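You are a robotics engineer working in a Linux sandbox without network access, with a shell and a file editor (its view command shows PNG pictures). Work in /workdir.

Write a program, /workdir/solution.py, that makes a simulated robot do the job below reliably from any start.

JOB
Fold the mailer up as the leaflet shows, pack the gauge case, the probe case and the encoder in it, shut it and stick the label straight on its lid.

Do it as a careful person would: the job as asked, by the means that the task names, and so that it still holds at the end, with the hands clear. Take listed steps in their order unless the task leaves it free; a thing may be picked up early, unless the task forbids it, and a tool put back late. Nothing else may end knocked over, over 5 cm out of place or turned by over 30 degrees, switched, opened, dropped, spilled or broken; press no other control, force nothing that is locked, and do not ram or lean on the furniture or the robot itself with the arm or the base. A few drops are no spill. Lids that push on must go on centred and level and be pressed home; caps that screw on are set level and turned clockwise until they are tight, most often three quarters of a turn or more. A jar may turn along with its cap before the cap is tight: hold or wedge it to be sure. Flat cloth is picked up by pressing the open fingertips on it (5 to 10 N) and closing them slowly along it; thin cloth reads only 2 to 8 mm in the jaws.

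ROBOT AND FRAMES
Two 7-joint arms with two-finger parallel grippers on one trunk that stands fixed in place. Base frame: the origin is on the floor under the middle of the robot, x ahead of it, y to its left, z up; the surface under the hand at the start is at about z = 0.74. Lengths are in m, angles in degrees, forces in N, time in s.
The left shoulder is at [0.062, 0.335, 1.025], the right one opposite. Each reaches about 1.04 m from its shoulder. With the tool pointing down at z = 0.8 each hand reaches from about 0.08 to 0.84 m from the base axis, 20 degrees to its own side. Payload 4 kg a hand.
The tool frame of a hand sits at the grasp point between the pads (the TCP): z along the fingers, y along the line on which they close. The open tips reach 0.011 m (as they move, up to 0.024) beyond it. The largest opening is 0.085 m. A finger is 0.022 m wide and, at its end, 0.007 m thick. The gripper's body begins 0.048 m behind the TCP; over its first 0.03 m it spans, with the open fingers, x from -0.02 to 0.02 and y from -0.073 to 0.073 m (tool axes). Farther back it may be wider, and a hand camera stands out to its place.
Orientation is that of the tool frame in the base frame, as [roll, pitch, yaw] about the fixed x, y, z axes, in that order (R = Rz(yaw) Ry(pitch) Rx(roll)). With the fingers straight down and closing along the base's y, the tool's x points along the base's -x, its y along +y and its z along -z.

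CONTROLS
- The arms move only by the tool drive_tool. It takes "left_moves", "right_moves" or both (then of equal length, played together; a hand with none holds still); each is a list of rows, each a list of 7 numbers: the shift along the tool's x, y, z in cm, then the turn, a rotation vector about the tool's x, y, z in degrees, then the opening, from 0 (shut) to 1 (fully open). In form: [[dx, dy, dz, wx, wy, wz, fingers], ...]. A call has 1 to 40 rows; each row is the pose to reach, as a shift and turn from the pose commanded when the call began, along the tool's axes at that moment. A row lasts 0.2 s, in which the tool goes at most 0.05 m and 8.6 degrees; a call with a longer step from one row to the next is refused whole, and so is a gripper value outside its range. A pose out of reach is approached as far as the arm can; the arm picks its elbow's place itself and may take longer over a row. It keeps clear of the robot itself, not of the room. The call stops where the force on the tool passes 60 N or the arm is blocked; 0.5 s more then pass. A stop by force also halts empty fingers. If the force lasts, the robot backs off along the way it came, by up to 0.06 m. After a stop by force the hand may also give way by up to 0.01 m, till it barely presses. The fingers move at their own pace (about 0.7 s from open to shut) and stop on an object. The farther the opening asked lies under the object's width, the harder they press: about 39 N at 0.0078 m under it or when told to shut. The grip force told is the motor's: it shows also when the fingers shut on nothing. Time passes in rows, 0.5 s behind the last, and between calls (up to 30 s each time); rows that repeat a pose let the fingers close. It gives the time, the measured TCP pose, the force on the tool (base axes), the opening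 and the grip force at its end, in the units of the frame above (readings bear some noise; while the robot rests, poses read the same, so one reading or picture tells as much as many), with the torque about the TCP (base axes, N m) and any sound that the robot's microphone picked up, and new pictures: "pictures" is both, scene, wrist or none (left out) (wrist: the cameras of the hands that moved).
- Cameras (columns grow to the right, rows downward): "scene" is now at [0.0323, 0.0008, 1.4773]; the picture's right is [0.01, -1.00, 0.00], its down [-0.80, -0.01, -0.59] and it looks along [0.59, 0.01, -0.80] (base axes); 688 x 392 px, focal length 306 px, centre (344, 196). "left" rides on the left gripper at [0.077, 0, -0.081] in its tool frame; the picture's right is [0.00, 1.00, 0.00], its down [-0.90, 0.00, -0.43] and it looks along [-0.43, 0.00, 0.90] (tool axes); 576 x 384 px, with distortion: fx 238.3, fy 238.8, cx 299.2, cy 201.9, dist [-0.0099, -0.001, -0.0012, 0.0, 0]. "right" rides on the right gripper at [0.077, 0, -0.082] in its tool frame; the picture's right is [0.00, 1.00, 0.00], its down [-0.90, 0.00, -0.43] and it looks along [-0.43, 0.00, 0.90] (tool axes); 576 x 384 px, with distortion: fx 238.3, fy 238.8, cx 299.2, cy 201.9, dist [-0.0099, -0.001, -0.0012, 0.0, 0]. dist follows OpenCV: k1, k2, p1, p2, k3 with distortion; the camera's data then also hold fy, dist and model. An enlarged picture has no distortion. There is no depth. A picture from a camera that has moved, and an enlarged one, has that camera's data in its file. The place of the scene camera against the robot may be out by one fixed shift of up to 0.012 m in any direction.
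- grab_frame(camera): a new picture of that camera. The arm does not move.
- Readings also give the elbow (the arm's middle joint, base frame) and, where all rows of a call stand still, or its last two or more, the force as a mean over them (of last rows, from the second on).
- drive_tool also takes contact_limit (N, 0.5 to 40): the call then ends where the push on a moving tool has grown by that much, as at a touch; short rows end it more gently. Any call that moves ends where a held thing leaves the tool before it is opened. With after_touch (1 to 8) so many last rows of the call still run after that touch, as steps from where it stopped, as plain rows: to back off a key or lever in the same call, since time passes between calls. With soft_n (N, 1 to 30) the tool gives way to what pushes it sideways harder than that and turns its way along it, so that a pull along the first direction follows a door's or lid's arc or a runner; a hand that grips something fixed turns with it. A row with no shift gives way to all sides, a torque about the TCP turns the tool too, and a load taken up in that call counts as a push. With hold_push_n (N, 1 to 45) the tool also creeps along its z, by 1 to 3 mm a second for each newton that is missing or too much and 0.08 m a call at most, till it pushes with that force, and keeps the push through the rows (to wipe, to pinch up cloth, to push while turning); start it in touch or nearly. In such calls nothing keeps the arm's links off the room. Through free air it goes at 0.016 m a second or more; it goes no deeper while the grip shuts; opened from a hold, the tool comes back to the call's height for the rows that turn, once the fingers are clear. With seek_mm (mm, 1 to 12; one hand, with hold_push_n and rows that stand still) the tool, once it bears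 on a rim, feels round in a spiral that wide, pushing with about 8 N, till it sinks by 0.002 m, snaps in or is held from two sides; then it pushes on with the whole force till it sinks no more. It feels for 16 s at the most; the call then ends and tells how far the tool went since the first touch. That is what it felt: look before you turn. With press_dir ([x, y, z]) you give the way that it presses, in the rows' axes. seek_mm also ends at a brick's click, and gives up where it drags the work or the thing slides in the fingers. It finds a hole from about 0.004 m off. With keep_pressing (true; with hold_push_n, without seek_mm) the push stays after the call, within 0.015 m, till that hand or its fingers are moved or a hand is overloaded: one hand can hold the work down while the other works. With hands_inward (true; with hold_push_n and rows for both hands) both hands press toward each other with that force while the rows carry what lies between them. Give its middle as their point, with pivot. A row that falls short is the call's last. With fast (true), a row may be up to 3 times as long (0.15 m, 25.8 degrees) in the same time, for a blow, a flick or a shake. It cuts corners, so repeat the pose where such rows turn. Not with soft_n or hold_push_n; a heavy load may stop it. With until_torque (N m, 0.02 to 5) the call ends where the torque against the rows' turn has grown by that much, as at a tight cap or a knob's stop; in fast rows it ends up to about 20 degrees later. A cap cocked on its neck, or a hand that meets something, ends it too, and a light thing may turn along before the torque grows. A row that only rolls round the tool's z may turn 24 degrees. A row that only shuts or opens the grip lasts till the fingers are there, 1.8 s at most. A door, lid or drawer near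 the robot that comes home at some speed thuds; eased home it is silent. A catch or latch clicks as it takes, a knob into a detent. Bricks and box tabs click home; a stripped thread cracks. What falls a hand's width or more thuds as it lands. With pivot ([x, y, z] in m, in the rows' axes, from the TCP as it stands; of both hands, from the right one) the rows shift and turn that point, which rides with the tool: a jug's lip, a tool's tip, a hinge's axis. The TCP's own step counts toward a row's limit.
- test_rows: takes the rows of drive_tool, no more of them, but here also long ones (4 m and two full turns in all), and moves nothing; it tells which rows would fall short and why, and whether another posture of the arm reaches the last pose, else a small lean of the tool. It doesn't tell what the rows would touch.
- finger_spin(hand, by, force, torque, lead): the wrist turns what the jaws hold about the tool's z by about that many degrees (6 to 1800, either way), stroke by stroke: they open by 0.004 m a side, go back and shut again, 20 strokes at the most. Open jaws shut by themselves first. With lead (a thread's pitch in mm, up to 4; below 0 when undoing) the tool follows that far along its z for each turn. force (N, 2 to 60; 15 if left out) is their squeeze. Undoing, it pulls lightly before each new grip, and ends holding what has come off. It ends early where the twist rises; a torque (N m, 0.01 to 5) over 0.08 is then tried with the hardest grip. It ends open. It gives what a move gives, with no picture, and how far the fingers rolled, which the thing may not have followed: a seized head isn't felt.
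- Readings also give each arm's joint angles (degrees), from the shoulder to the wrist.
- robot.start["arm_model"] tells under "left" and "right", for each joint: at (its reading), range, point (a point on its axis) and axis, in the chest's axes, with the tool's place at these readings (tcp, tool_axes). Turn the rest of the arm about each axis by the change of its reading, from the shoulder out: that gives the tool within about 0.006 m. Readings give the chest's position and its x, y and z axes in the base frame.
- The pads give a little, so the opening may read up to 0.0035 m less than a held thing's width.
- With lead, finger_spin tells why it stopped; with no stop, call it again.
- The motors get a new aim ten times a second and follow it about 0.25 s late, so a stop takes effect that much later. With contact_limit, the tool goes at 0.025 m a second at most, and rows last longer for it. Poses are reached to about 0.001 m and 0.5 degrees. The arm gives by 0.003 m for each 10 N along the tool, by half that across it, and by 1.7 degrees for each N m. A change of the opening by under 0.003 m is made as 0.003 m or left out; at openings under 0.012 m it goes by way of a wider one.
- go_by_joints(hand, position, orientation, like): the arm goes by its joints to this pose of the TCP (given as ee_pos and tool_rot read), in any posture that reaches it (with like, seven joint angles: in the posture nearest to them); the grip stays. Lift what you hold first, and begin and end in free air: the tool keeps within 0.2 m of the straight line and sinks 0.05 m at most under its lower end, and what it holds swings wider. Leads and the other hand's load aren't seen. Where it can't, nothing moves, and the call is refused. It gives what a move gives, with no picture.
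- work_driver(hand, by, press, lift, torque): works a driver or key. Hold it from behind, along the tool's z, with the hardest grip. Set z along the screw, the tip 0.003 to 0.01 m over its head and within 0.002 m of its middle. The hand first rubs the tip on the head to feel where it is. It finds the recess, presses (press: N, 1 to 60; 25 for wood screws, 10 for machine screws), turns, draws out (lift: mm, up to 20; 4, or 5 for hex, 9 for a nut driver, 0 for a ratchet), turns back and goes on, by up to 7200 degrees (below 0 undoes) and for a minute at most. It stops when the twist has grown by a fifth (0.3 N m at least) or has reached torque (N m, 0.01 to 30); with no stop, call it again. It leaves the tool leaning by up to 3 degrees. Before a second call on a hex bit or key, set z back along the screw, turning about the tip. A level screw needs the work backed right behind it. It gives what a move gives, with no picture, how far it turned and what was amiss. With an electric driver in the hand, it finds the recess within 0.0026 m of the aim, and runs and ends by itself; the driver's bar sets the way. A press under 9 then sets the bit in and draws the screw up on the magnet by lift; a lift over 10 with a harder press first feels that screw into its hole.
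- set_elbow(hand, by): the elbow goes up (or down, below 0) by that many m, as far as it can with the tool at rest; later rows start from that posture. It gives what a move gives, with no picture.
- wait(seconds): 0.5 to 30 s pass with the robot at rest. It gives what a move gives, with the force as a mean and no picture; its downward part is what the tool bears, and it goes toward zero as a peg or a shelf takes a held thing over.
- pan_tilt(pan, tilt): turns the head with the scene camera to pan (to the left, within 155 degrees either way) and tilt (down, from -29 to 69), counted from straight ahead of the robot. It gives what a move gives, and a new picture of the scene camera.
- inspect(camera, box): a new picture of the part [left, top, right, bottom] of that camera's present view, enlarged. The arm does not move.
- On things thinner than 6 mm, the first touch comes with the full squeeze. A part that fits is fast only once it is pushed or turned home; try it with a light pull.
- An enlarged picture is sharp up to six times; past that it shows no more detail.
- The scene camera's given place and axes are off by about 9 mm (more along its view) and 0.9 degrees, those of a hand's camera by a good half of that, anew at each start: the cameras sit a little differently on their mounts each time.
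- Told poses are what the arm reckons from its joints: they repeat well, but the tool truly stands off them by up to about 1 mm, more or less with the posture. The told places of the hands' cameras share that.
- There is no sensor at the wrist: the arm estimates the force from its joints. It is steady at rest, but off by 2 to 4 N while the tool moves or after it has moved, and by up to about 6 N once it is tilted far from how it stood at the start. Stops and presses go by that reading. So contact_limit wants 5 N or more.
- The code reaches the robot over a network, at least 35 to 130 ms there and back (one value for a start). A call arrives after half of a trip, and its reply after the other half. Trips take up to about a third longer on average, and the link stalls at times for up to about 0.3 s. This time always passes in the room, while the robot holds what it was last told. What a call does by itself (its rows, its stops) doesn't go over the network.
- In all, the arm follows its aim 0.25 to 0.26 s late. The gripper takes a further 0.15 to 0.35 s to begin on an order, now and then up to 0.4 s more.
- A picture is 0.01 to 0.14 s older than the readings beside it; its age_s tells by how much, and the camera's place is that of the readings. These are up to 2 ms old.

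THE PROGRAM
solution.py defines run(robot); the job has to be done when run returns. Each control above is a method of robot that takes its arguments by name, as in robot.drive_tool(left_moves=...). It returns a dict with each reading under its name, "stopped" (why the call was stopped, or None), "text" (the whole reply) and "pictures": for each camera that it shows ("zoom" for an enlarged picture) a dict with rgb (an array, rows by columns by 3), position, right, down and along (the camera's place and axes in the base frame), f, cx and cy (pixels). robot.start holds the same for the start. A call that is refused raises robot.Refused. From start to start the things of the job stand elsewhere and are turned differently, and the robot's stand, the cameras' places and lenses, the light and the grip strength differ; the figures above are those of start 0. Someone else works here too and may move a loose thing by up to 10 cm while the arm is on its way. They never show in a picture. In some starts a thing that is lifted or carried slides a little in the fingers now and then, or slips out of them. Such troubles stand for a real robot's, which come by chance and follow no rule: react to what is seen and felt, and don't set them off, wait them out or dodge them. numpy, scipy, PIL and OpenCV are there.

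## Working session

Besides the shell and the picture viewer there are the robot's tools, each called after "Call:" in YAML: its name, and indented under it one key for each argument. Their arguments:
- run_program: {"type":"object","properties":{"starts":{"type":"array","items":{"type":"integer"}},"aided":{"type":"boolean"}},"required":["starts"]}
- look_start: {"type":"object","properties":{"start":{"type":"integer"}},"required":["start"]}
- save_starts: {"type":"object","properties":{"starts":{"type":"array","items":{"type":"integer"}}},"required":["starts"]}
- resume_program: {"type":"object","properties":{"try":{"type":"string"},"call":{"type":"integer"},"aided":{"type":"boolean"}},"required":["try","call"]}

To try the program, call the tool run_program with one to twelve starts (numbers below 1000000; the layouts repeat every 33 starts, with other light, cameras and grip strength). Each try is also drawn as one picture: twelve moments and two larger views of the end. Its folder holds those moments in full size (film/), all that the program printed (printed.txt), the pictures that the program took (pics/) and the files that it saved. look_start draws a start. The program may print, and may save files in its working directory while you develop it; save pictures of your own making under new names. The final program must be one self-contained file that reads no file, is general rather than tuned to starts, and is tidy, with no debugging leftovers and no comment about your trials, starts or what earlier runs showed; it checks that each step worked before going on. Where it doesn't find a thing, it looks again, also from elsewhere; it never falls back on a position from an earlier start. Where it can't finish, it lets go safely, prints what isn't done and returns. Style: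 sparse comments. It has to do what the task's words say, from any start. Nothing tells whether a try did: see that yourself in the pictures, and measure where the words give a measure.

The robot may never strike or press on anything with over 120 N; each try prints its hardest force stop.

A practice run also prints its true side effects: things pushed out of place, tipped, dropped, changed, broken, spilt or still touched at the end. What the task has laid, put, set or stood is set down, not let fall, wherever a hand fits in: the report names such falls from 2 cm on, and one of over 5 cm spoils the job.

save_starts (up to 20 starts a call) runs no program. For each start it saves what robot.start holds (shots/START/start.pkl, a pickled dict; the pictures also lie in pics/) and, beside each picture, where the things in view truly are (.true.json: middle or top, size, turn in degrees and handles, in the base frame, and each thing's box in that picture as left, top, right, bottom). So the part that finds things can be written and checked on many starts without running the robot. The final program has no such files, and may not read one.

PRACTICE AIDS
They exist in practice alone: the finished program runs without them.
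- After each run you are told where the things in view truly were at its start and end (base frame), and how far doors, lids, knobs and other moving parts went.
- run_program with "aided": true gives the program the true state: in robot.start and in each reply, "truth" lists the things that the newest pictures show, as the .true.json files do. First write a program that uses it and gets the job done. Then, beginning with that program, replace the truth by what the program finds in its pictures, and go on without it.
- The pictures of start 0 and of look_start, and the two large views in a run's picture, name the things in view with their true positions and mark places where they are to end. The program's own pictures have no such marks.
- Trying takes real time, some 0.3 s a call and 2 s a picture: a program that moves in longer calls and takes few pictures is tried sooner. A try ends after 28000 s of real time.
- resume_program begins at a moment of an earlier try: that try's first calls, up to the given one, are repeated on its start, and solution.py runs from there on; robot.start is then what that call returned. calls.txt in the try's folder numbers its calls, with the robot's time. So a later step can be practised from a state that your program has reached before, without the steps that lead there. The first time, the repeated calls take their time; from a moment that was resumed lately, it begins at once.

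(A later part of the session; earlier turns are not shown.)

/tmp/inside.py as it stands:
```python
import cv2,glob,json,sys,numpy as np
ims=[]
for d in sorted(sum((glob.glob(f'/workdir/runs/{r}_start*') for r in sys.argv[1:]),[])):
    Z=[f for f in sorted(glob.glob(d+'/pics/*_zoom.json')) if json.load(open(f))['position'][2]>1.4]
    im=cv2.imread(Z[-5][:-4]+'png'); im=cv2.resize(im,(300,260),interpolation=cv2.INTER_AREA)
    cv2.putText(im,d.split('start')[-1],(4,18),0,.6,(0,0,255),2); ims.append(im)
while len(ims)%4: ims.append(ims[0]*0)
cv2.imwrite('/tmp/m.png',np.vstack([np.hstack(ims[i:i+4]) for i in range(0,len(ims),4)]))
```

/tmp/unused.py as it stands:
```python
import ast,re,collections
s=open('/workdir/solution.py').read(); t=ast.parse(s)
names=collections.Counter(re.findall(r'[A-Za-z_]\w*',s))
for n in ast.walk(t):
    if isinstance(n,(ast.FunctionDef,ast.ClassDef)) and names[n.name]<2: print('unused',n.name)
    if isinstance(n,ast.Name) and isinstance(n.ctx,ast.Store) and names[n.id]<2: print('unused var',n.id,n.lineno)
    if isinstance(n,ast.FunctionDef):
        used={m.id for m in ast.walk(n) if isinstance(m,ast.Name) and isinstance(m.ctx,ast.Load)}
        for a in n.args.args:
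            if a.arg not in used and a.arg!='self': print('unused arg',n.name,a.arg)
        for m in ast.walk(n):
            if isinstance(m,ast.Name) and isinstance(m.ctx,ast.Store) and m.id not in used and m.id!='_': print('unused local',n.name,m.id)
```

Call:
run_program:
  starts: [248,313,314,316,317,325,326,327,299,306]

```text
start 248: the program ran to its end; ended at 1158 s after 503 calls; force stops 0; side effects: none; picture: runs/095_start248/film.png
truly, at the start (base frame, m): mailer middle [0.566, -0.121, 0.741], turned 30.0 degrees; gauge case middle [0.705, 0.353, 0.748], turned -38.0 degrees; mailer inside top [0.564, -0.117, 0.743], turned 30.0 degrees; probe case middle [0.532, 0.289, 0.748], turned -167.0 degrees; encoder middle [0.753, 0.115, 0.748], turned -154.0 degrees; label middle [0.511, -0.48, 0.815], turned -125.0 degrees; mailer tuck flap middle [0.412, 0.143, 0.741], turned to -0.0 degrees (shut 90.0, open 0.0); mailer right lid wing middle [0.57, 0.121, 0.741], turned to 0.0 degrees (shut 90.0, open 0.0); mailer left outer wall middle [0.44, -0.194, 0.741], turned to 0.0 degrees (shut 90.0, open 0.0); mailer left back ear middle [0.397, -0.1, 0.741], turned to 0.0 degrees (shut 90.0, open 0.0); mailer left wall top middle [0.404, -0.215, 0.741], turned to 0.0 degrees (shut 90.0, open 0.0); mailer left inner wall middle [0.369, -0.235, 0.741], turned to 0.0 degrees (shut 90.0, open 0.0); mailer lid middle [0.462, 0.057, 0.741], turned to 0.0 degrees (shut 90.0, open 0.0); mailer left front ear middle [0.501, -0.278, 0.741], turned to -0.0 degrees (shut 90.0, open 0.0); mailer back wall middle [0.513, -0.031, 0.741], turned to -0.0 degrees (shut 90.0, open 0.0); mailer left lid wing middle [0.353, -0.005, 0.741], turned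 to 0.0 degrees (shut 90.0, open 0.0)
truly, at the end (base frame, m): label middle [0.44, 0.011, 0.816], turned -87.0 degrees; mailer left wall top middle [0.437, 0.139, 0.817], turned to 89.4 degrees (shut 90.0, open 0.0); label feeder middle [0.538, -0.499, 0.777], turned -125.0 degrees; mailer left inner wall middle [0.438, 0.135, 0.78], turned to 90.1 degrees (shut 90.0, open 0.0); mailer right wall top middle [0.448, -0.071, 0.817], turned to 89.1 degrees (shut 90.0, open 0.0); mailer right outer wall middle [0.448, -0.075, 0.779], turned to 89.6 degrees (shut 90.0, open 0.0); mailer right inner wall middle [0.448, -0.068, 0.78], turned to 90.4 degrees (shut 90.0, open 0.0); mailer lid middle [0.443, 0.034, 0.814], turned to 91.0 degrees (shut 90.0, open 0.0)
truly, parts that move: mailer tuck flap turns from 90 (shut) to 0 (open) degrees: -0 at the start, -0 to 142.2 on the way, 88.6 at the end; mailer right lid wing turns from 90 (shut) to 0 (open) degrees: 0 at the start, -0.4 to 172 on the way, 92.6 at the end; mailer left outer wall turns from 90 (shut) to 0 (open) degrees: 0 at the start, 0 to 90.4 on the way, 89.6 at the end; mailer left back ear turns from 90 (shut) to 0 (open) degrees: 0 at the start, -78.8 to 168.9 on the way, 89.6 at the end; mailer left wall top turns from 90 (shut) to 0 (open) degrees: 0 at the start, -0.1 to 91.8 on the way, 89.4 at the end; mailer left inner wall turns from 90 (shut) to 0 (open) degrees: 0 at the start, 0 to 124 on the way, 90.1 at the end; mailer lid turns from 90 (shut) to 0 (open) degrees: 0 at the start, -64.9 to 91.1 on the way, 91 at the end; mailer left front ear turns from 90 (shut) to 0 (open) degrees: -0 at the start, -77.9 to 172 on the way, 89.6 at the end
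The mailer is folded, packed, shut and labelled.

start 313: the program ran to its end; ended at 1072 s after 447 calls; force stops 0; side effects: none; picture: runs/095_start313/film.png
truly, at the start (base frame, m): mailer middle [0.508, -0.052, 0.741], turned -117.0 degrees; gauge case middle [0.612, 0.352, 0.748], turned 144.0 degrees; mailer inside top [0.511, -0.054, 0.743], turned -117.0 degrees; probe case middle [0.749, 0.152, 0.748], turned 126.0 degrees; encoder middle [0.493, 0.232, 0.748], turned 138.0 degrees; label middle [0.579, -0.357, 0.815], turned -126.0 degrees; mailer right outer wall middle [0.442, -0.183, 0.741], turned to -0.0 degrees (shut 90.0, open 0.0); mailer right wall top middle [0.424, -0.219, 0.741], turned to 0.0 degrees (shut 90.0, open 0.0); mailer right front ear middle [0.355, -0.127, 0.741], turned to -0.0 degrees (shut 90.0, open 0.0); mailer right inner wall middle [0.406, -0.255, 0.741], turned to 0.0 degrees (shut 90.0, open 0.0); mailer right back ear middle [0.539, -0.219, 0.741], turned to 0.0 degrees (shut 90.0, open 0.0); mailer left front ear middle [0.476, 0.115, 0.741], turned to -0.0 degrees (shut 90.0, open 0.0); mailer front wall middle [0.415, -0.006, 0.741], turned to 0.0 degrees (shut 90.0, open 0.0); mailer left inner wall middle [0.609, 0.151, 0.741], turned to 0.0 degrees (shut 90.0, open 0.0); mailer left wall top middle [0.591, 0.115, 0.741], turned to 0.0 degrees (shut 90.0, open 0.0); mailer back wall middle [0.601, -0.099, 0.741], turned to -0.0 degrees (shut 90.0, open 0.0)
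truly, at the end (base frame, m): label middle [0.45, 0.028, 0.816], turned -93.0 degrees; mailer left wall top middle [0.459, 0.154, 0.817], turned to 88.9 degrees (shut 90.0, open 0.0); label feeder middle [0.605, -0.376, 0.777], turned -126.0 degrees; mailer left inner wall middle [0.459, 0.15, 0.78], turned to 90.6 degrees (shut 90.0, open 0.0); mailer right wall top middle [0.451, -0.056, 0.817], turned to 87.9 degrees (shut 90.0, open 0.0); mailer lid middle [0.455, 0.049, 0.814], turned to 91.3 degrees (shut 90.0, open 0.0); mailer right outer wall middle [0.451, -0.059, 0.779], turned to 89.6 degrees (shut 90.0, open 0.0); mailer right lid wing middle [0.452, -0.047, 0.786], turned to 92.0 degrees (shut 90.0, open 0.0); mailer right inner wall middle [0.451, -0.052, 0.78], turned to 91.5 degrees (shut 90.0, open 0.0); mailer front wall middle [0.388, 0.052, 0.779], turned to 89.4 degrees (shut 90.0, open 0.0); mailer tuck flap middle [0.391, 0.051, 0.778], turned to 88.4 degrees (shut 90.0, open 0.0)
truly, parts that move: mailer right outer wall turns from 90 (shut) to 0 (open) degrees: -0 at the start, -0 to 90.3 on the way, 89.6 at the end; mailer right wall top turns from 90 (shut) to 0 (open) degrees: 0 at the start, 0 to 91.4 on the way, 87.9 at the end; mailer right front ear turns from 90 (shut) to 0 (open) degrees: -0 at the start, -78.1 to 169.1 on the way, 89.6 at the end; mailer right inner wall turns from 90 (shut) to 0 (open) degrees: 0 at the start, -0.1 to 123.5 on the way, 91.5 at the end; mailer right back ear turns from 90 (shut) to 0 (open) degrees: 0 at the start, -78.9 to 166.1 on the way, 89.6 at the end; mailer left front ear turns from 90 (shut) to 0 (open) degrees: -0 at the start, -78.1 to 172 on the way, 89.6 at the end; mailer front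 wall turns from 90 (shut) to 0 (open) degrees: 0 at the start, -0.1 to 161.6 on the way, 89.4 at the end; mailer left inner wall turns from 90 (shut) to 0 (open) degrees: 0 at the start, 0 to 123.7 on the way, 90.6 at the end
The mailer is folded, packed, shut and labelled.

start 314: the program ran to its end; ended at 1165 s after 507 calls; force stops 0; side effects: none; picture: runs/095_start314/film.png
truly, at the start (base frame, m): mailer middle [0.566, -0.121, 0.741], turned 30.0 degrees; gauge case middle [0.706, 0.352, 0.748], turned -38.0 degrees; mailer inside top [0.564, -0.118, 0.743], turned 30.0 degrees; probe case middle [0.532, 0.289, 0.748], turned -167.0 degrees; encoder middle [0.753, 0.114, 0.748], turned -154.0 degrees; label middle [0.511, -0.48, 0.815], turned -125.0 degrees; mailer right lid wing middle [0.57, 0.121, 0.741], turned to 0.0 degrees (shut 90.0, open 0.0); mailer tuck flap middle [0.412, 0.143, 0.741], turned to -0.0 degrees (shut 90.0, open 0.0); mailer left outer wall middle [0.439, -0.195, 0.741], turned to 0.0 degrees (shut 90.0, open 0.0); mailer left front ear middle [0.501, -0.278, 0.741], turned to -0.0 degrees (shut 90.0, open 0.0); mailer front wall middle [0.618, -0.211, 0.741], turned to 0.0 degrees (shut 90.0, open 0.0); mailer lid middle [0.462, 0.057, 0.741], turned to 0.0 degrees (shut 90.0, open 0.0); mailer left wall top middle [0.404, -0.215, 0.741], turned to 0.0 degrees (shut 90.0, open 0.0); mailer left back ear middle [0.397, -0.1, 0.741], turned to 0.0 degrees (shut 90.0, open 0.0); mailer back wall middle [0.513, -0.031, 0.741], turned to -0.0 degrees (shut 90.0, open 0.0); mailer left inner wall middle [0.369, -0.235, 0.741], turned to 0.0 degrees (shut 90.0, open 0.0)
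truly, at the end (base frame, m): label middle [0.44, 0.012, 0.816], turned -87.0 degrees; mailer left wall top middle [0.435, 0.138, 0.817], turned to 89.1 degrees (shut 90.0, open 0.0); label feeder middle [0.538, -0.499, 0.777], turned -125.0 degrees; mailer left inner wall middle [0.435, 0.134, 0.78], turned to 90.3 degrees (shut 90.0, open 0.0); mailer right wall top middle [0.445, -0.072, 0.817], turned to 89.5 degrees (shut 90.0, open 0.0); mailer right outer wall middle [0.445, -0.075, 0.779], turned to 89.6 degrees (shut 90.0, open 0.0); mailer right inner wall middle [0.445, -0.068, 0.78], turned to 90.0 degrees (shut 90.0, open 0.0); mailer lid middle [0.441, 0.033, 0.814], turned to 91.2 degrees (shut 90.0, open 0.0)
truly, parts that move: mailer right lid wing turns from 90 (shut) to 0 (open) degrees: 0 at the start, -0.5 to 172 on the way, 92.2 at the end; mailer tuck flap turns from 90 (shut) to 0 (open) degrees: -0 at the start, -0 to 141.6 on the way, 88.4 at the end; mailer left outer wall turns from 90 (shut) to 0 (open) degrees: 0 at the start, 0 to 90.4 on the way, 89.6 at the end; mailer left front ear turns from 90 (shut) to 0 (open) degrees: -0 at the start, -78.1 to 171.8 on the way, 89.6 at the end; mailer front wall turns from 90 (shut) to 0 (open) degrees: 0 at the start, -0.1 to 161.5 on the way, 89.4 at the end; mailer lid turns from 90 (shut) to 0 (open) degrees: 0 at the start, -65 to 91.3 on the way, 91.2 at the end; mailer left wall top turns from 90 (shut) to 0 (open) degrees: 0 at the start, 0 to 92 on the way, 89.1 at the end; mailer left back ear turns from 90 (shut) to 0 (open) degrees: 0 at the start, -78.8 to 167.5 on the way, 89.6 at the end
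The mailer is folded, packed, shut and labelled.

start 316: the program ran to its end; ended at 1028 s after 432 calls; force stops 0; side effects: none; picture: runs/095_start316/film.png
truly, at the start (base frame, m): mailer middle [0.561, -0.041, 0.741], turned -95.0 degrees; gauge case middle [0.529, 0.462, 0.748], turned -55.0 degrees; mailer inside top [0.565, -0.042, 0.743], turned -95.0 degrees; probe case middle [0.619, 0.394, 0.748], turned 91.0 degrees; encoder middle [0.716, 0.245, 0.748], turned -175.0 degrees; label middle [0.51, -0.383, 0.815], turned -84.0 degrees; mailer front wall middle [0.458, -0.033, 0.741], turned to 0.0 degrees (shut 90.0, open 0.0); mailer right outer wall middle [0.549, -0.187, 0.741], turned to -0.0 degrees (shut 90.0, open 0.0); mailer right front ear middle [0.447, -0.167, 0.741], turned to -0.0 degrees (shut 90.0, open 0.0); mailer back wall middle [0.665, -0.05, 0.741], turned to -0.0 degrees (shut 90.0, open 0.0); mailer right wall top middle [0.545, -0.228, 0.741], turned to 0.0 degrees (shut 90.0, open 0.0); mailer right back ear middle [0.652, -0.185, 0.741], turned to 0.0 degrees (shut 90.0, open 0.0); mailer right inner wall middle [0.542, -0.268, 0.741], turned to 0.0 degrees (shut 90.0, open 0.0); mailer left outer wall middle [0.574, 0.104, 0.741], turned to -0.0 degrees (shut 90.0, open 0.0); mailer left front ear middle [0.47, 0.102, 0.741], turned to -0.0 degrees (shut 90.0, open 0.0); mailer left back ear middle [0.675, 0.085, 0.741], turned to 0.0 degrees (shut 90.0, open 0.0)
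truly, at the end (base frame, m): label middle [0.472, 0.026, 0.816], turned -92.0 degrees; label feeder middle [0.543, -0.38, 0.777], turned -83.0 degrees; mailer left wall top middle [0.479, 0.154, 0.816], turned to 90.6 degrees (shut 90.0, open 0.0); mailer left inner wall middle [0.479, 0.15, 0.779], turned to 88.9 degrees (shut 90.0, open 0.0); mailer right wall top middle [0.473, -0.057, 0.817], turned to 90.0 degrees (shut 90.0, open 0.0); mailer lid middle [0.477, 0.049, 0.814], turned to 91.2 degrees (shut 90.0, open 0.0); mailer right outer wall middle [0.473, -0.06, 0.779], turned to 89.6 degrees (shut 90.0, open 0.0); mailer front wall middle [0.409, 0.051, 0.779], turned to 89.4 degrees (shut 90.0, open 0.0); mailer tuck flap middle [0.412, 0.051, 0.778], turned to 88.5 degrees (shut 90.0, open 0.0); mailer right inner wall middle [0.473, -0.053, 0.78], turned to 89.5 degrees (shut 90.0, open 0.0)
truly, parts that move: mailer front wall turns from 90 (shut) to 0 (open) degrees: 0 at the start, -0.4 to 161.3 on the way, 89.4 at the end; mailer right outer wall turns from 90 (shut) to 0 (open) degrees: -0 at the start, -0 to 90.3 on the way, 89.6 at the end; mailer right front ear turns from 90 (shut) to 0 (open) degrees: -0 at the start, -77.2 to 170.3 on the way, 89.6 at the end; mailer back wall turns from 90 (shut) to 0 (open) degrees: -0 at the start, -0 to 162.1 on the way, 90.8 at the end; mailer right wall top turns from 90 (shut) to 0 (open) degrees: 0 at the start, 0 to 93 on the way, 90 at the end; mailer right back ear turns from 90 (shut) to 0 (open) degrees: 0 at the start, -78.8 to 165.7 on the way, 89.6 at the end; mailer right inner wall turns from 90 (shut) to 0 (open) degrees: 0 at the start, -0.1 to 121.2 on the way, 89.5 at the end; mailer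 left outer wall turns from 90 (shut) to 0 (open) degrees: -0 at the start, -0 to 90.3 on the way, 89.6 at the end
The mailer is folded, packed, shut and labelled.

start 317: the program ran to its end; ended at 1094 s after 474 calls; force stops 0; side effects: none; picture: runs/095_start317/film.png
truly, at the start (base frame, m): mailer middle [0.534, -0.07, 0.741], turned -130.0 degrees; gauge case middle [0.575, 0.327, 0.748], turned -154.0 degrees; mailer inside top [0.537, -0.073, 0.743], turned -130.0 degrees; probe case middle [0.712, 0.347, 0.748], turned 51.0 degrees; encoder middle [0.82, 0.269, 0.748], turned -32.0 degrees; label middle [0.645, -0.489, 0.815], turned -109.0 degrees; mailer left front ear middle [0.542, 0.099, 0.741], turned to -0.0 degrees (shut 90.0, open 0.0); mailer left inner wall middle [0.68, 0.104, 0.741], turned to 0.0 degrees (shut 90.0, open 0.0); mailer left wall top middle [0.654, 0.073, 0.741], turned to 0.0 degrees (shut 90.0, open 0.0); mailer left outer wall middle [0.628, 0.042, 0.741], turned to 0.0 degrees (shut 90.0, open 0.0); mailer right outer wall middle [0.44, -0.182, 0.741], turned to -0.0 degrees (shut 90.0, open 0.0); mailer right wall top middle [0.414, -0.213, 0.741], turned to 0.0 degrees (shut 90.0, open 0.0); mailer right inner wall middle [0.388, -0.244, 0.741], turned to 0.0 degrees (shut 90.0, open 0.0); mailer right front ear middle [0.368, -0.107, 0.741], turned to -0.0 degrees (shut 90.0, open 0.0); mailer front wall middle [0.454, -0.003, 0.741], turned to 0.0 degrees (shut 90.0, open 0.0); mailer right back ear middle [0.525, -0.24, 0.741], turned to 0.0 degrees (shut 90.0, open 0.0)
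truly, at the end (base frame, m): label middle [0.482, 0.018, 0.816], turned -94.0 degrees; mailer left wall top middle [0.492, 0.143, 0.817], turned to 88.2 degrees (shut 90.0, open 0.0); mailer left outer wall middle [0.493, 0.146, 0.779], turned to 89.6 degrees (shut 90.0, open 0.0); mailer left inner wall middle [0.492, 0.139, 0.78], turned to 91.2 degrees (shut 90.0, open 0.0); mailer right wall top middle [0.48, -0.067, 0.817], turned to 89.7 degrees (shut 90.0, open 0.0); mailer lid middle [0.486, 0.038, 0.814], turned to 91.0 degrees (shut 90.0, open 0.0); mailer right outer wall middle [0.48, -0.07, 0.779], turned to 89.6 degrees (shut 90.0, open 0.0); label feeder middle [0.676, -0.5, 0.777], turned -109.0 degrees; mailer right inner wall middle [0.48, -0.063, 0.78], turned to 89.8 degrees (shut 90.0, open 0.0)
truly, parts that move: mailer left front ear turns from 90 (shut) to 0 (open) degrees: -0 at the start, -77.1 to 165.9 on the way, 89.6 at the end; mailer left inner wall turns from 90 (shut) to 0 (open) degrees: 0 at the start, -0.1 to 123.2 on the way, 91.2 at the end; mailer left wall top turns from 90 (shut) to 0 (open) degrees: 0 at the start, 0 to 91.2 on the way, 88.2 at the end; mailer left outer wall turns from 90 (shut) to 0 (open) degrees: 0 at the start, 0 to 90.4 on the way, 89.6 at the end; mailer right outer wall turns from 90 (shut) to 0 (open) degrees: -0 at the start, -0 to 90.3 on the way, 89.6 at the end; mailer right wall top turns from 90 (shut) to 0 (open) degrees: 0 at the start, 0 to 93 on the way, 89.7 at the end; mailer right inner wall turns from 90 (shut) to 0 (open) degrees: 0 at the start, -0.1 to 110.8 on the way, 89.8 at the end; mailer right front ear turns from 90 (shut) to 0 (open) degrees: -0 at the start, -77.1 to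 167.4 on the way, 89.6 at the end
The mailer is folded, packed, shut and labelled.

start 325: the program ran to its end; ended at 1157 s after 503 calls; force stops 0; side effects: none; picture: runs/095_start325/film.png
truly, at the start (base frame, m): mailer middle [0.62, -0.027, 0.741], turned 78.0 degrees; gauge case middle [0.546, 0.297, 0.748], turned -80.0 degrees; mailer inside top [0.616, -0.026, 0.743], turned 78.0 degrees; probe case middle [0.825, 0.29, 0.748], turned -44.0 degrees; encoder middle [0.527, 0.427, 0.748], turned -89.0 degrees; label middle [0.604, -0.428, 0.815], turned -115.0 degrees; mailer left back ear middle [0.491, -0.138, 0.741], turned to 0.0 degrees (shut 90.0, open 0.0); mailer left wall top middle [0.581, -0.21, 0.741], turned to 0.0 degrees (shut 90.0, open 0.0); mailer left inner wall middle [0.573, -0.249, 0.741], turned to 0.0 degrees (shut 90.0, open 0.0); mailer right inner wall middle [0.666, 0.195, 0.741], turned to 0.0 degrees (shut 90.0, open 0.0); mailer left outer wall middle [0.59, -0.17, 0.741], turned to 0.0 degrees (shut 90.0, open 0.0); mailer right back ear middle [0.547, 0.126, 0.741], turned to 0.0 degrees (shut 90.0, open 0.0); mailer right wall top middle [0.658, 0.156, 0.741], turned to 0.0 degrees (shut 90.0, open 0.0); mailer right lid wing middle [0.443, 0.138, 0.741], turned to 0.0 degrees (shut 90.0, open 0.0); mailer left lid wing middle [0.391, -0.107, 0.741], turned to 0.0 degrees (shut 90.0, open 0.0); mailer right outer wall middle [0.65, 0.116, 0.741], turned to -0.0 degrees (shut 90.0, open 0.0)
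truly, at the end (base frame, m): label middle [0.472, 0.01, 0.816], turned -89.0 degrees; mailer left wall top middle [0.475, 0.137, 0.816], turned to 93.1 degrees (shut 90.0, open 0.0); mailer left inner wall middle [0.475, 0.133, 0.779], turned to 86.3 degrees (shut 90.0, open 0.0); label feeder middle [0.634, -0.442, 0.777], turned -115.0 degrees; mailer right wall top middle [0.477, -0.074, 0.817], turned to 89.2 degrees (shut 90.0, open 0.0); mailer right outer wall middle [0.477, -0.077, 0.779], turned to 89.6 degrees (shut 90.0, open 0.0); mailer right lid wing middle [0.477, -0.065, 0.786], turned to 92.0 degrees (shut 90.0, open 0.0); mailer right inner wall middle [0.477, -0.07, 0.78], turned to 90.2 degrees (shut 90.0, open 0.0); mailer lid middle [0.476, 0.031, 0.814], turned to 91.1 degrees (shut 90.0, open 0.0)
truly, parts that move: mailer left back ear turns from 90 (shut) to 0 (open) degrees: 0 at the start, -78.8 to 168.8 on the way, 89.6 at the end; mailer left wall top turns from 90 (shut) to 0 (open) degrees: 0 at the start, 0 to 94.5 on the way, 93.1 at the end; mailer left inner wall turns from 90 (shut) to 0 (open) degrees: 0 at the start, -0.1 to 100.4 on the way, 86.3 at the end; mailer right inner wall turns from 90 (shut) to 0 (open) degrees: 0 at the start, 0 to 122.7 on the way, 90.2 at the end; mailer left outer wall turns from 90 (shut) to 0 (open) degrees: 0 at the start, 0 to 90.3 on the way, 89.7 at the end; mailer right back ear turns from 90 (shut) to 0 (open) degrees: 0 at the start, -78.8 to 166.6 on the way, 89.6 at the end; mailer right wall top turns from 90 (shut) to 0 (open) degrees: 0 at the start, 0 to 92.2 on the way, 89.2 at the end; mailer right lid wing turns from 90 (shut) to 0 (open) degrees: 0 at the start, -0.3 to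 172 on the way, 92 at the end
The mailer is folded, packed, shut and labelled.

start 326: the program ran to its end; ended at 1031 s after 429 calls; force stops 0; side effects: none; picture: runs/095_start326/film.png
truly, at the start (base frame, m): mailer middle [0.475, 0.061, 0.741], turned -105.0 degrees; gauge case middle [0.663, 0.496, 0.748], turned 167.0 degrees; mailer inside top [0.479, 0.06, 0.743], turned -105.0 degrees; probe case middle [0.694, 0.24, 0.748], turned 103.0 degrees; encoder middle [0.623, 0.419, 0.748], turned -11.0 degrees; label middle [0.533, -0.357, 0.815], turned -52.0 degrees; mailer right back ear middle [0.54, -0.096, 0.741], turned to 0.0 degrees (shut 90.0, open 0.0); mailer right wall top middle [0.428, -0.12, 0.741], turned to 0.0 degrees (shut 90.0, open 0.0); mailer right outer wall middle [0.438, -0.08, 0.741], turned to -0.0 degrees (shut 90.0, open 0.0); mailer right inner wall middle [0.417, -0.159, 0.741], turned to 0.0 degrees (shut 90.0, open 0.0); mailer right lid wing middle [0.643, -0.113, 0.741], turned to 0.0 degrees (shut 90.0, open 0.0); label feeder middle [0.559, -0.337, 0.777], turned -52.0 degrees; mailer back wall middle [0.576, 0.034, 0.741], turned to -0.0 degrees (shut 90.0, open 0.0); mailer lid middle [0.675, 0.008, 0.741], turned to -0.0 degrees (shut 90.0, open 0.0); mailer right front ear middle [0.342, -0.043, 0.741], turned to -0.0 degrees (shut 90.0, open 0.0); mailer left inner wall middle [0.534, 0.28, 0.741], turned to 0.0 degrees (shut 90.0, open 0.0)
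truly, at the end (base frame, m): label middle [0.446, 0.057, 0.816], turned -92.0 degrees; mailer left wall top middle [0.455, 0.185, 0.817], turned to 89.3 degrees (shut 90.0, open 0.0); label feeder middle [0.559, -0.337, 0.777], turned -52.0 degrees; mailer left outer wall middle [0.455, 0.188, 0.779], turned to 89.6 degrees (shut 90.0, open 0.0); mailer left inner wall middle [0.455, 0.181, 0.78], turned to 90.1 degrees (shut 90.0, open 0.0); mailer lid middle [0.453, 0.08, 0.814], turned to 91.2 degrees (shut 90.0, open 0.0); mailer front wall middle [0.385, 0.082, 0.779], turned to 89.4 degrees (shut 90.0, open 0.0); mailer tuck flap middle [0.389, 0.082, 0.778], turned to 88.5 degrees (shut 90.0, open 0.0); mailer back wall middle [0.518, 0.078, 0.779], turned to 90.8 degrees (shut 90.0, open 0.0); mailer right wall top middle [0.449, -0.025, 0.817], turned to 89.2 degrees (shut 90.0, open 0.0)
truly, parts that move: mailer right back ear turns from 90 (shut) to 0 (open) degrees: 0 at the start, -78.8 to 167 on the way, 89.6 at the end; mailer right wall top turns from 90 (shut) to 0 (open) degrees: 0 at the start, 0 to 91.5 on the way, 89.2 at the end; mailer right outer wall turns from 90 (shut) to 0 (open) degrees: -0 at the start, -0 to 90.3 on the way, 89.6 at the end; mailer right inner wall turns from 90 (shut) to 0 (open) degrees: 0 at the start, -0.1 to 123 on the way, 90.3 at the end; mailer right lid wing turns from 90 (shut) to 0 (open) degrees: 0 at the start, 0 to 172 on the way, 91.2 at the end; mailer back wall turns from 90 (shut) to 0 (open) degrees: -0 at the start, -0 to 162.1 on the way, 90.8 at the end; mailer lid turns from 90 (shut) to 0 (open) degrees: -0 at the start, -65.6 to 91.2 on the way, 91.2 at the end; mailer right front ear turns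 from 90 (shut) to 0 (open) degrees: -0 at the start, -78.3 to 169.3 on the way, 89.6 at the end
The mailer is folded, packed, shut and labelled.

start 327: the program ran to its end; ended at 1098 s after 478 calls; force stops 0; side effects: none; picture: runs/095_start327/film.png
truly, at the start (base frame, m): mailer middle [0.579, 0.041, 0.741], turned 162.0 degrees; gauge case middle [0.513, 0.536, 0.748], turned 14.0 degrees; mailer inside top [0.578, 0.037, 0.743], turned 162.0 degrees; probe case middle [0.413, 0.416, 0.748], turned -118.0 degrees; encoder middle [0.66, 0.401, 0.748], turned 157.0 degrees; label middle [0.509, -0.384, 0.815], turned -85.0 degrees; mailer right back ear middle [0.419, -0.014, 0.741], turned to 0.0 degrees (shut 90.0, open 0.0); mailer right lid wing middle [0.395, -0.116, 0.741], turned to 0.0 degrees (shut 90.0, open 0.0); mailer right wall top middle [0.402, 0.1, 0.741], turned to 0.0 degrees (shut 90.0, open 0.0); mailer right outer wall middle [0.441, 0.087, 0.741], turned to -0.0 degrees (shut 90.0, open 0.0); mailer right inner wall middle [0.364, 0.112, 0.741], turned to 0.0 degrees (shut 90.0, open 0.0); mailer back wall middle [0.547, -0.058, 0.741], turned to -0.0 degrees (shut 90.0, open 0.0); mailer lid middle [0.515, -0.155, 0.741], turned to 0.0 degrees (shut 90.0, open 0.0); mailer right front ear middle [0.483, 0.181, 0.741], turned to -0.0 degrees (shut 90.0, open 0.0); mailer tuck flap middle [0.484, -0.249, 0.741], turned to -0.0 degrees (shut 90.0, open 0.0); mailer front wall middle [0.612, 0.139, 0.741], turned to 0.0 degrees (shut 90.0, open 0.0)
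truly, at the end (base frame, m): label middle [0.459, 0.02, 0.816], turned -90.0 degrees; label feeder middle [0.542, -0.382, 0.777], turned -85.0 degrees; mailer left wall top middle [0.46, 0.148, 0.817], turned to 89.6 degrees (shut 90.0, open 0.0); mailer left outer wall middle [0.46, 0.151, 0.779], turned to 89.6 degrees (shut 90.0, open 0.0); mailer left inner wall middle [0.46, 0.144, 0.78], turned to 89.8 degrees (shut 90.0, open 0.0); mailer right wall top middle [0.461, -0.063, 0.816], turned to 92.3 degrees (shut 90.0, open 0.0); mailer lid middle [0.461, 0.042, 0.814], turned to 91.1 degrees (shut 90.0, open 0.0); mailer right outer wall middle [0.461, -0.066, 0.779], turned to 89.7 degrees (shut 90.0, open 0.0); mailer right lid wing middle [0.462, -0.054, 0.786], turned to 90.8 degrees (shut 90.0, open 0.0); mailer right inner wall middle [0.461, -0.059, 0.779], turned to 87.2 degrees (shut 90.0, open 0.0)
truly, parts that move: mailer right back ear turns from 90 (shut) to 0 (open) degrees: 0 at the start, -78.8 to 165.2 on the way, 89.6 at the end; mailer right lid wing turns from 90 (shut) to 0 (open) degrees: 0 at the start, -0.5 to 172 on the way, 90.8 at the end; mailer right wall top turns from 90 (shut) to 0 (open) degrees: 0 at the start, 0 to 94.5 on the way, 92.3 at the end; mailer right outer wall turns from 90 (shut) to 0 (open) degrees: -0 at the start, -0 to 90.3 on the way, 89.7 at the end; mailer right inner wall turns from 90 (shut) to 0 (open) degrees: 0 at the start, 0 to 121.8 on the way, 87.2 at the end; mailer back wall turns from 90 (shut) to 0 (open) degrees: -0 at the start, -0 to 162 on the way, 90.9 at the end; mailer lid turns from 90 (shut) to 0 (open) degrees: 0 at the start, -65.8 to 91.1 on the way, 91.1 at the end; mailer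 right front ear turns from 90 (shut) to 0 (open) degrees: -0 at the start, -77.9 to 168.6 on the way, 89.6 at the end
The mailer is folded, packed, shut and labelled.

start 299: the program ran to its end; ended at 1046 s after 452 calls; force stops 0; side effects: none; picture: runs/095_start299/film.png
truly, at the start (base frame, m): mailer middle [0.49, 0.131, 0.741], turned -103.0 degrees; gauge case middle [0.695, 0.289, 0.748], turned -147.0 degrees; mailer inside top [0.494, 0.13, 0.743], turned -103.0 degrees; probe case middle [0.844, 0.318, 0.748], turned 131.0 degrees; encoder middle [0.712, 0.498, 0.748], turned 82.0 degrees; label middle [0.774, -0.351, 0.815], turned -125.0 degrees; mailer left inner wall middle [0.54, 0.352, 0.741], turned to 0.0 degrees (shut 90.0, open 0.0); mailer left wall top middle [0.531, 0.313, 0.741], turned to 0.0 degrees (shut 90.0, open 0.0); mailer left outer wall middle [0.522, 0.273, 0.741], turned to -0.0 degrees (shut 90.0, open 0.0); mailer right back ear middle [0.56, -0.024, 0.741], turned to 0.0 degrees (shut 90.0, open 0.0); mailer left front ear middle [0.42, 0.285, 0.741], turned to -0.0 degrees (shut 90.0, open 0.0); mailer right wall top middle [0.449, -0.052, 0.741], turned to 0.0 degrees (shut 90.0, open 0.0); mailer right inner wall middle [0.44, -0.091, 0.741], turned to 0.0 degrees (shut 90.0, open 0.0); mailer right outer wall middle [0.458, -0.012, 0.741], turned to -0.0 degrees (shut 90.0, open 0.0); mailer left back ear middle [0.62, 0.24, 0.741], turned to 0.0 degrees (shut 90.0, open 0.0); mailer right lid wing middle [0.664, -0.038, 0.741], turned to 0.0 degrees (shut 90.0, open 0.0)
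truly, at the end (base frame, m): label middle [0.492, 0.02, 0.816], turned -90.0 degrees; mailer left wall top middle [0.491, 0.146, 0.817], turned to 89.2 degrees (shut 90.0, open 0.0); mailer left inner wall middle [0.491, 0.142, 0.78], turned to 90.2 degrees (shut 90.0, open 0.0); mailer right wall top middle [0.491, -0.064, 0.817], turned to 89.4 degrees (shut 90.0, open 0.0); mailer lid middle [0.492, 0.041, 0.814], turned to 91.3 degrees (shut 90.0, open 0.0); mailer right outer wall middle [0.491, -0.068, 0.779], turned to 89.6 degrees (shut 90.0, open 0.0); mailer right inner wall middle [0.491, -0.061, 0.78], turned to 90.1 degrees (shut 90.0, open 0.0)
truly, parts that move: mailer left inner wall turns from 90 (shut) to 0 (open) degrees: 0 at the start, -0.1 to 123.6 on the way, 90.2 at the end; mailer left wall top turns from 90 (shut) to 0 (open) degrees: 0 at the start, 0 to 92.1 on the way, 89.2 at the end; mailer left outer wall turns from 90 (shut) to 0 (open) degrees: -0 at the start, -0 to 90.4 on the way, 89.6 at the end; mailer right back ear turns from 90 (shut) to 0 (open) degrees: 0 at the start, -78.9 to 167.3 on the way, 89.6 at the end; mailer left front ear turns from 90 (shut) to 0 (open) degrees: -0 at the start, -77.7 to 168.9 on the way, 89.6 at the end; mailer right wall top turns from 90 (shut) to 0 (open) degrees: 0 at the start, 0 to 92.6 on the way, 89.4 at the end; mailer right inner wall turns from 90 (shut) to 0 (open) degrees: 0 at the start, -0.1 to 124.9 on the way, 90.1 at the end; mailer right outer wall turns from 90 (shut) to 0 (open) degrees: -0 at the start, -0 to 90.4 on the way, 89.6 at the end
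The mailer is folded, packed, shut and labelled.

start 306: the program ran to its end; ended at 1033 s after 436 calls; force stops 0; side effects: none; picture: runs/095_start306/film.png
truly, at the start (base frame, m): mailer middle [0.535, 0.012, 0.741], turned -88.0 degrees; gauge case middle [0.569, 0.414, 0.748], turned -107.0 degrees; mailer inside top [0.539, 0.012, 0.743], turned -88.0 degrees; probe case middle [0.703, 0.259, 0.748], turned -161.0 degrees; encoder middle [0.857, 0.192, 0.748], turned 159.0 degrees; label middle [0.756, -0.344, 0.815], turned -51.0 degrees; mailer right wall top middle [0.543, -0.175, 0.741], turned to 0.0 degrees (shut 90.0, open 0.0); mailer right inner wall middle [0.545, -0.215, 0.741], turned to 0.0 degrees (shut 90.0, open 0.0); mailer right outer wall middle [0.541, -0.134, 0.741], turned to -0.0 degrees (shut 90.0, open 0.0); mailer right front ear middle [0.438, -0.128, 0.741], turned to -0.0 degrees (shut 90.0, open 0.0); mailer right back ear middle [0.643, -0.119, 0.741], turned to 0.0 degrees (shut 90.0, open 0.0); mailer front wall middle [0.431, 0.007, 0.741], turned to 0.0 degrees (shut 90.0, open 0.0); mailer left inner wall middle [0.525, 0.239, 0.741], turned to 0.0 degrees (shut 90.0, open 0.0); mailer back wall middle [0.639, 0.016, 0.741], turned to -0.0 degrees (shut 90.0, open 0.0); mailer left wall top middle [0.527, 0.198, 0.741], turned to 0.0 degrees (shut 90.0, open 0.0); mailer right lid wing middle [0.747, -0.105, 0.741], turned to 0.0 degrees (shut 90.0, open 0.0)
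truly, at the end (base frame, m): label middle [0.474, 0.009, 0.816], turned -89.0 degrees; mailer left wall top middle [0.476, 0.137, 0.816], turned to 93.0 degrees (shut 90.0, open 0.0); mailer left inner wall middle [0.476, 0.133, 0.779], turned to 86.5 degrees (shut 90.0, open 0.0); mailer right wall top middle [0.48, -0.073, 0.816], turned to 91.1 degrees (shut 90.0, open 0.0); mailer right outer wall middle [0.48, -0.076, 0.779], turned to 89.6 degrees (shut 90.0, open 0.0); mailer right lid wing middle [0.48, -0.064, 0.786], turned to 91.5 degrees (shut 90.0, open 0.0); mailer right inner wall middle [0.48, -0.069, 0.779], turned to 88.3 degrees (shut 90.0, open 0.0); mailer lid middle [0.478, 0.032, 0.814], turned to 91.1 degrees (shut 90.0, open 0.0)
truly, parts that move: mailer right wall top turns from 90 (shut) to 0 (open) degrees: 0 at the start, 0 to 93.5 on the way, 91.1 at the end; mailer right inner wall turns from 90 (shut) to 0 (open) degrees: 0 at the start, 0 to 110.3 on the way, 88.3 at the end; mailer right outer wall turns from 90 (shut) to 0 (open) degrees: -0 at the start, -0 to 90.4 on the way, 89.6 at the end; mailer right front ear turns from 90 (shut) to 0 (open) degrees: -0 at the start, -78.1 to 168.8 on the way, 89.6 at the end; mailer right back ear turns from 90 (shut) to 0 (open) degrees: 0 at the start, -78.8 to 166.8 on the way, 89.6 at the end; mailer front wall turns from 90 (shut) to 0 (open) degrees: 0 at the start, -1.1 to 161.6 on the way, 89.3 at the end; mailer left inner wall turns from 90 (shut) to 0 (open) degrees: 0 at the start, -0.1 to 110 on the way, 86.5 at the end; mailer back wall turns from 90 (shut) to 0 (open) degrees: -0 at the start, -0 to 161.9 on the way, 91 at the end
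The mailer is folded, packed, shut and labelled.
```

```bash
cd /workdir; cmp solution.py /tmp/solution095.py && echo same; wc -l solution.py; python3 /tmp/unused.py; awk 'length>130' solution.py | head; python3 /tmp/inside.py 095
```

```text
same
1702 solution.py
```

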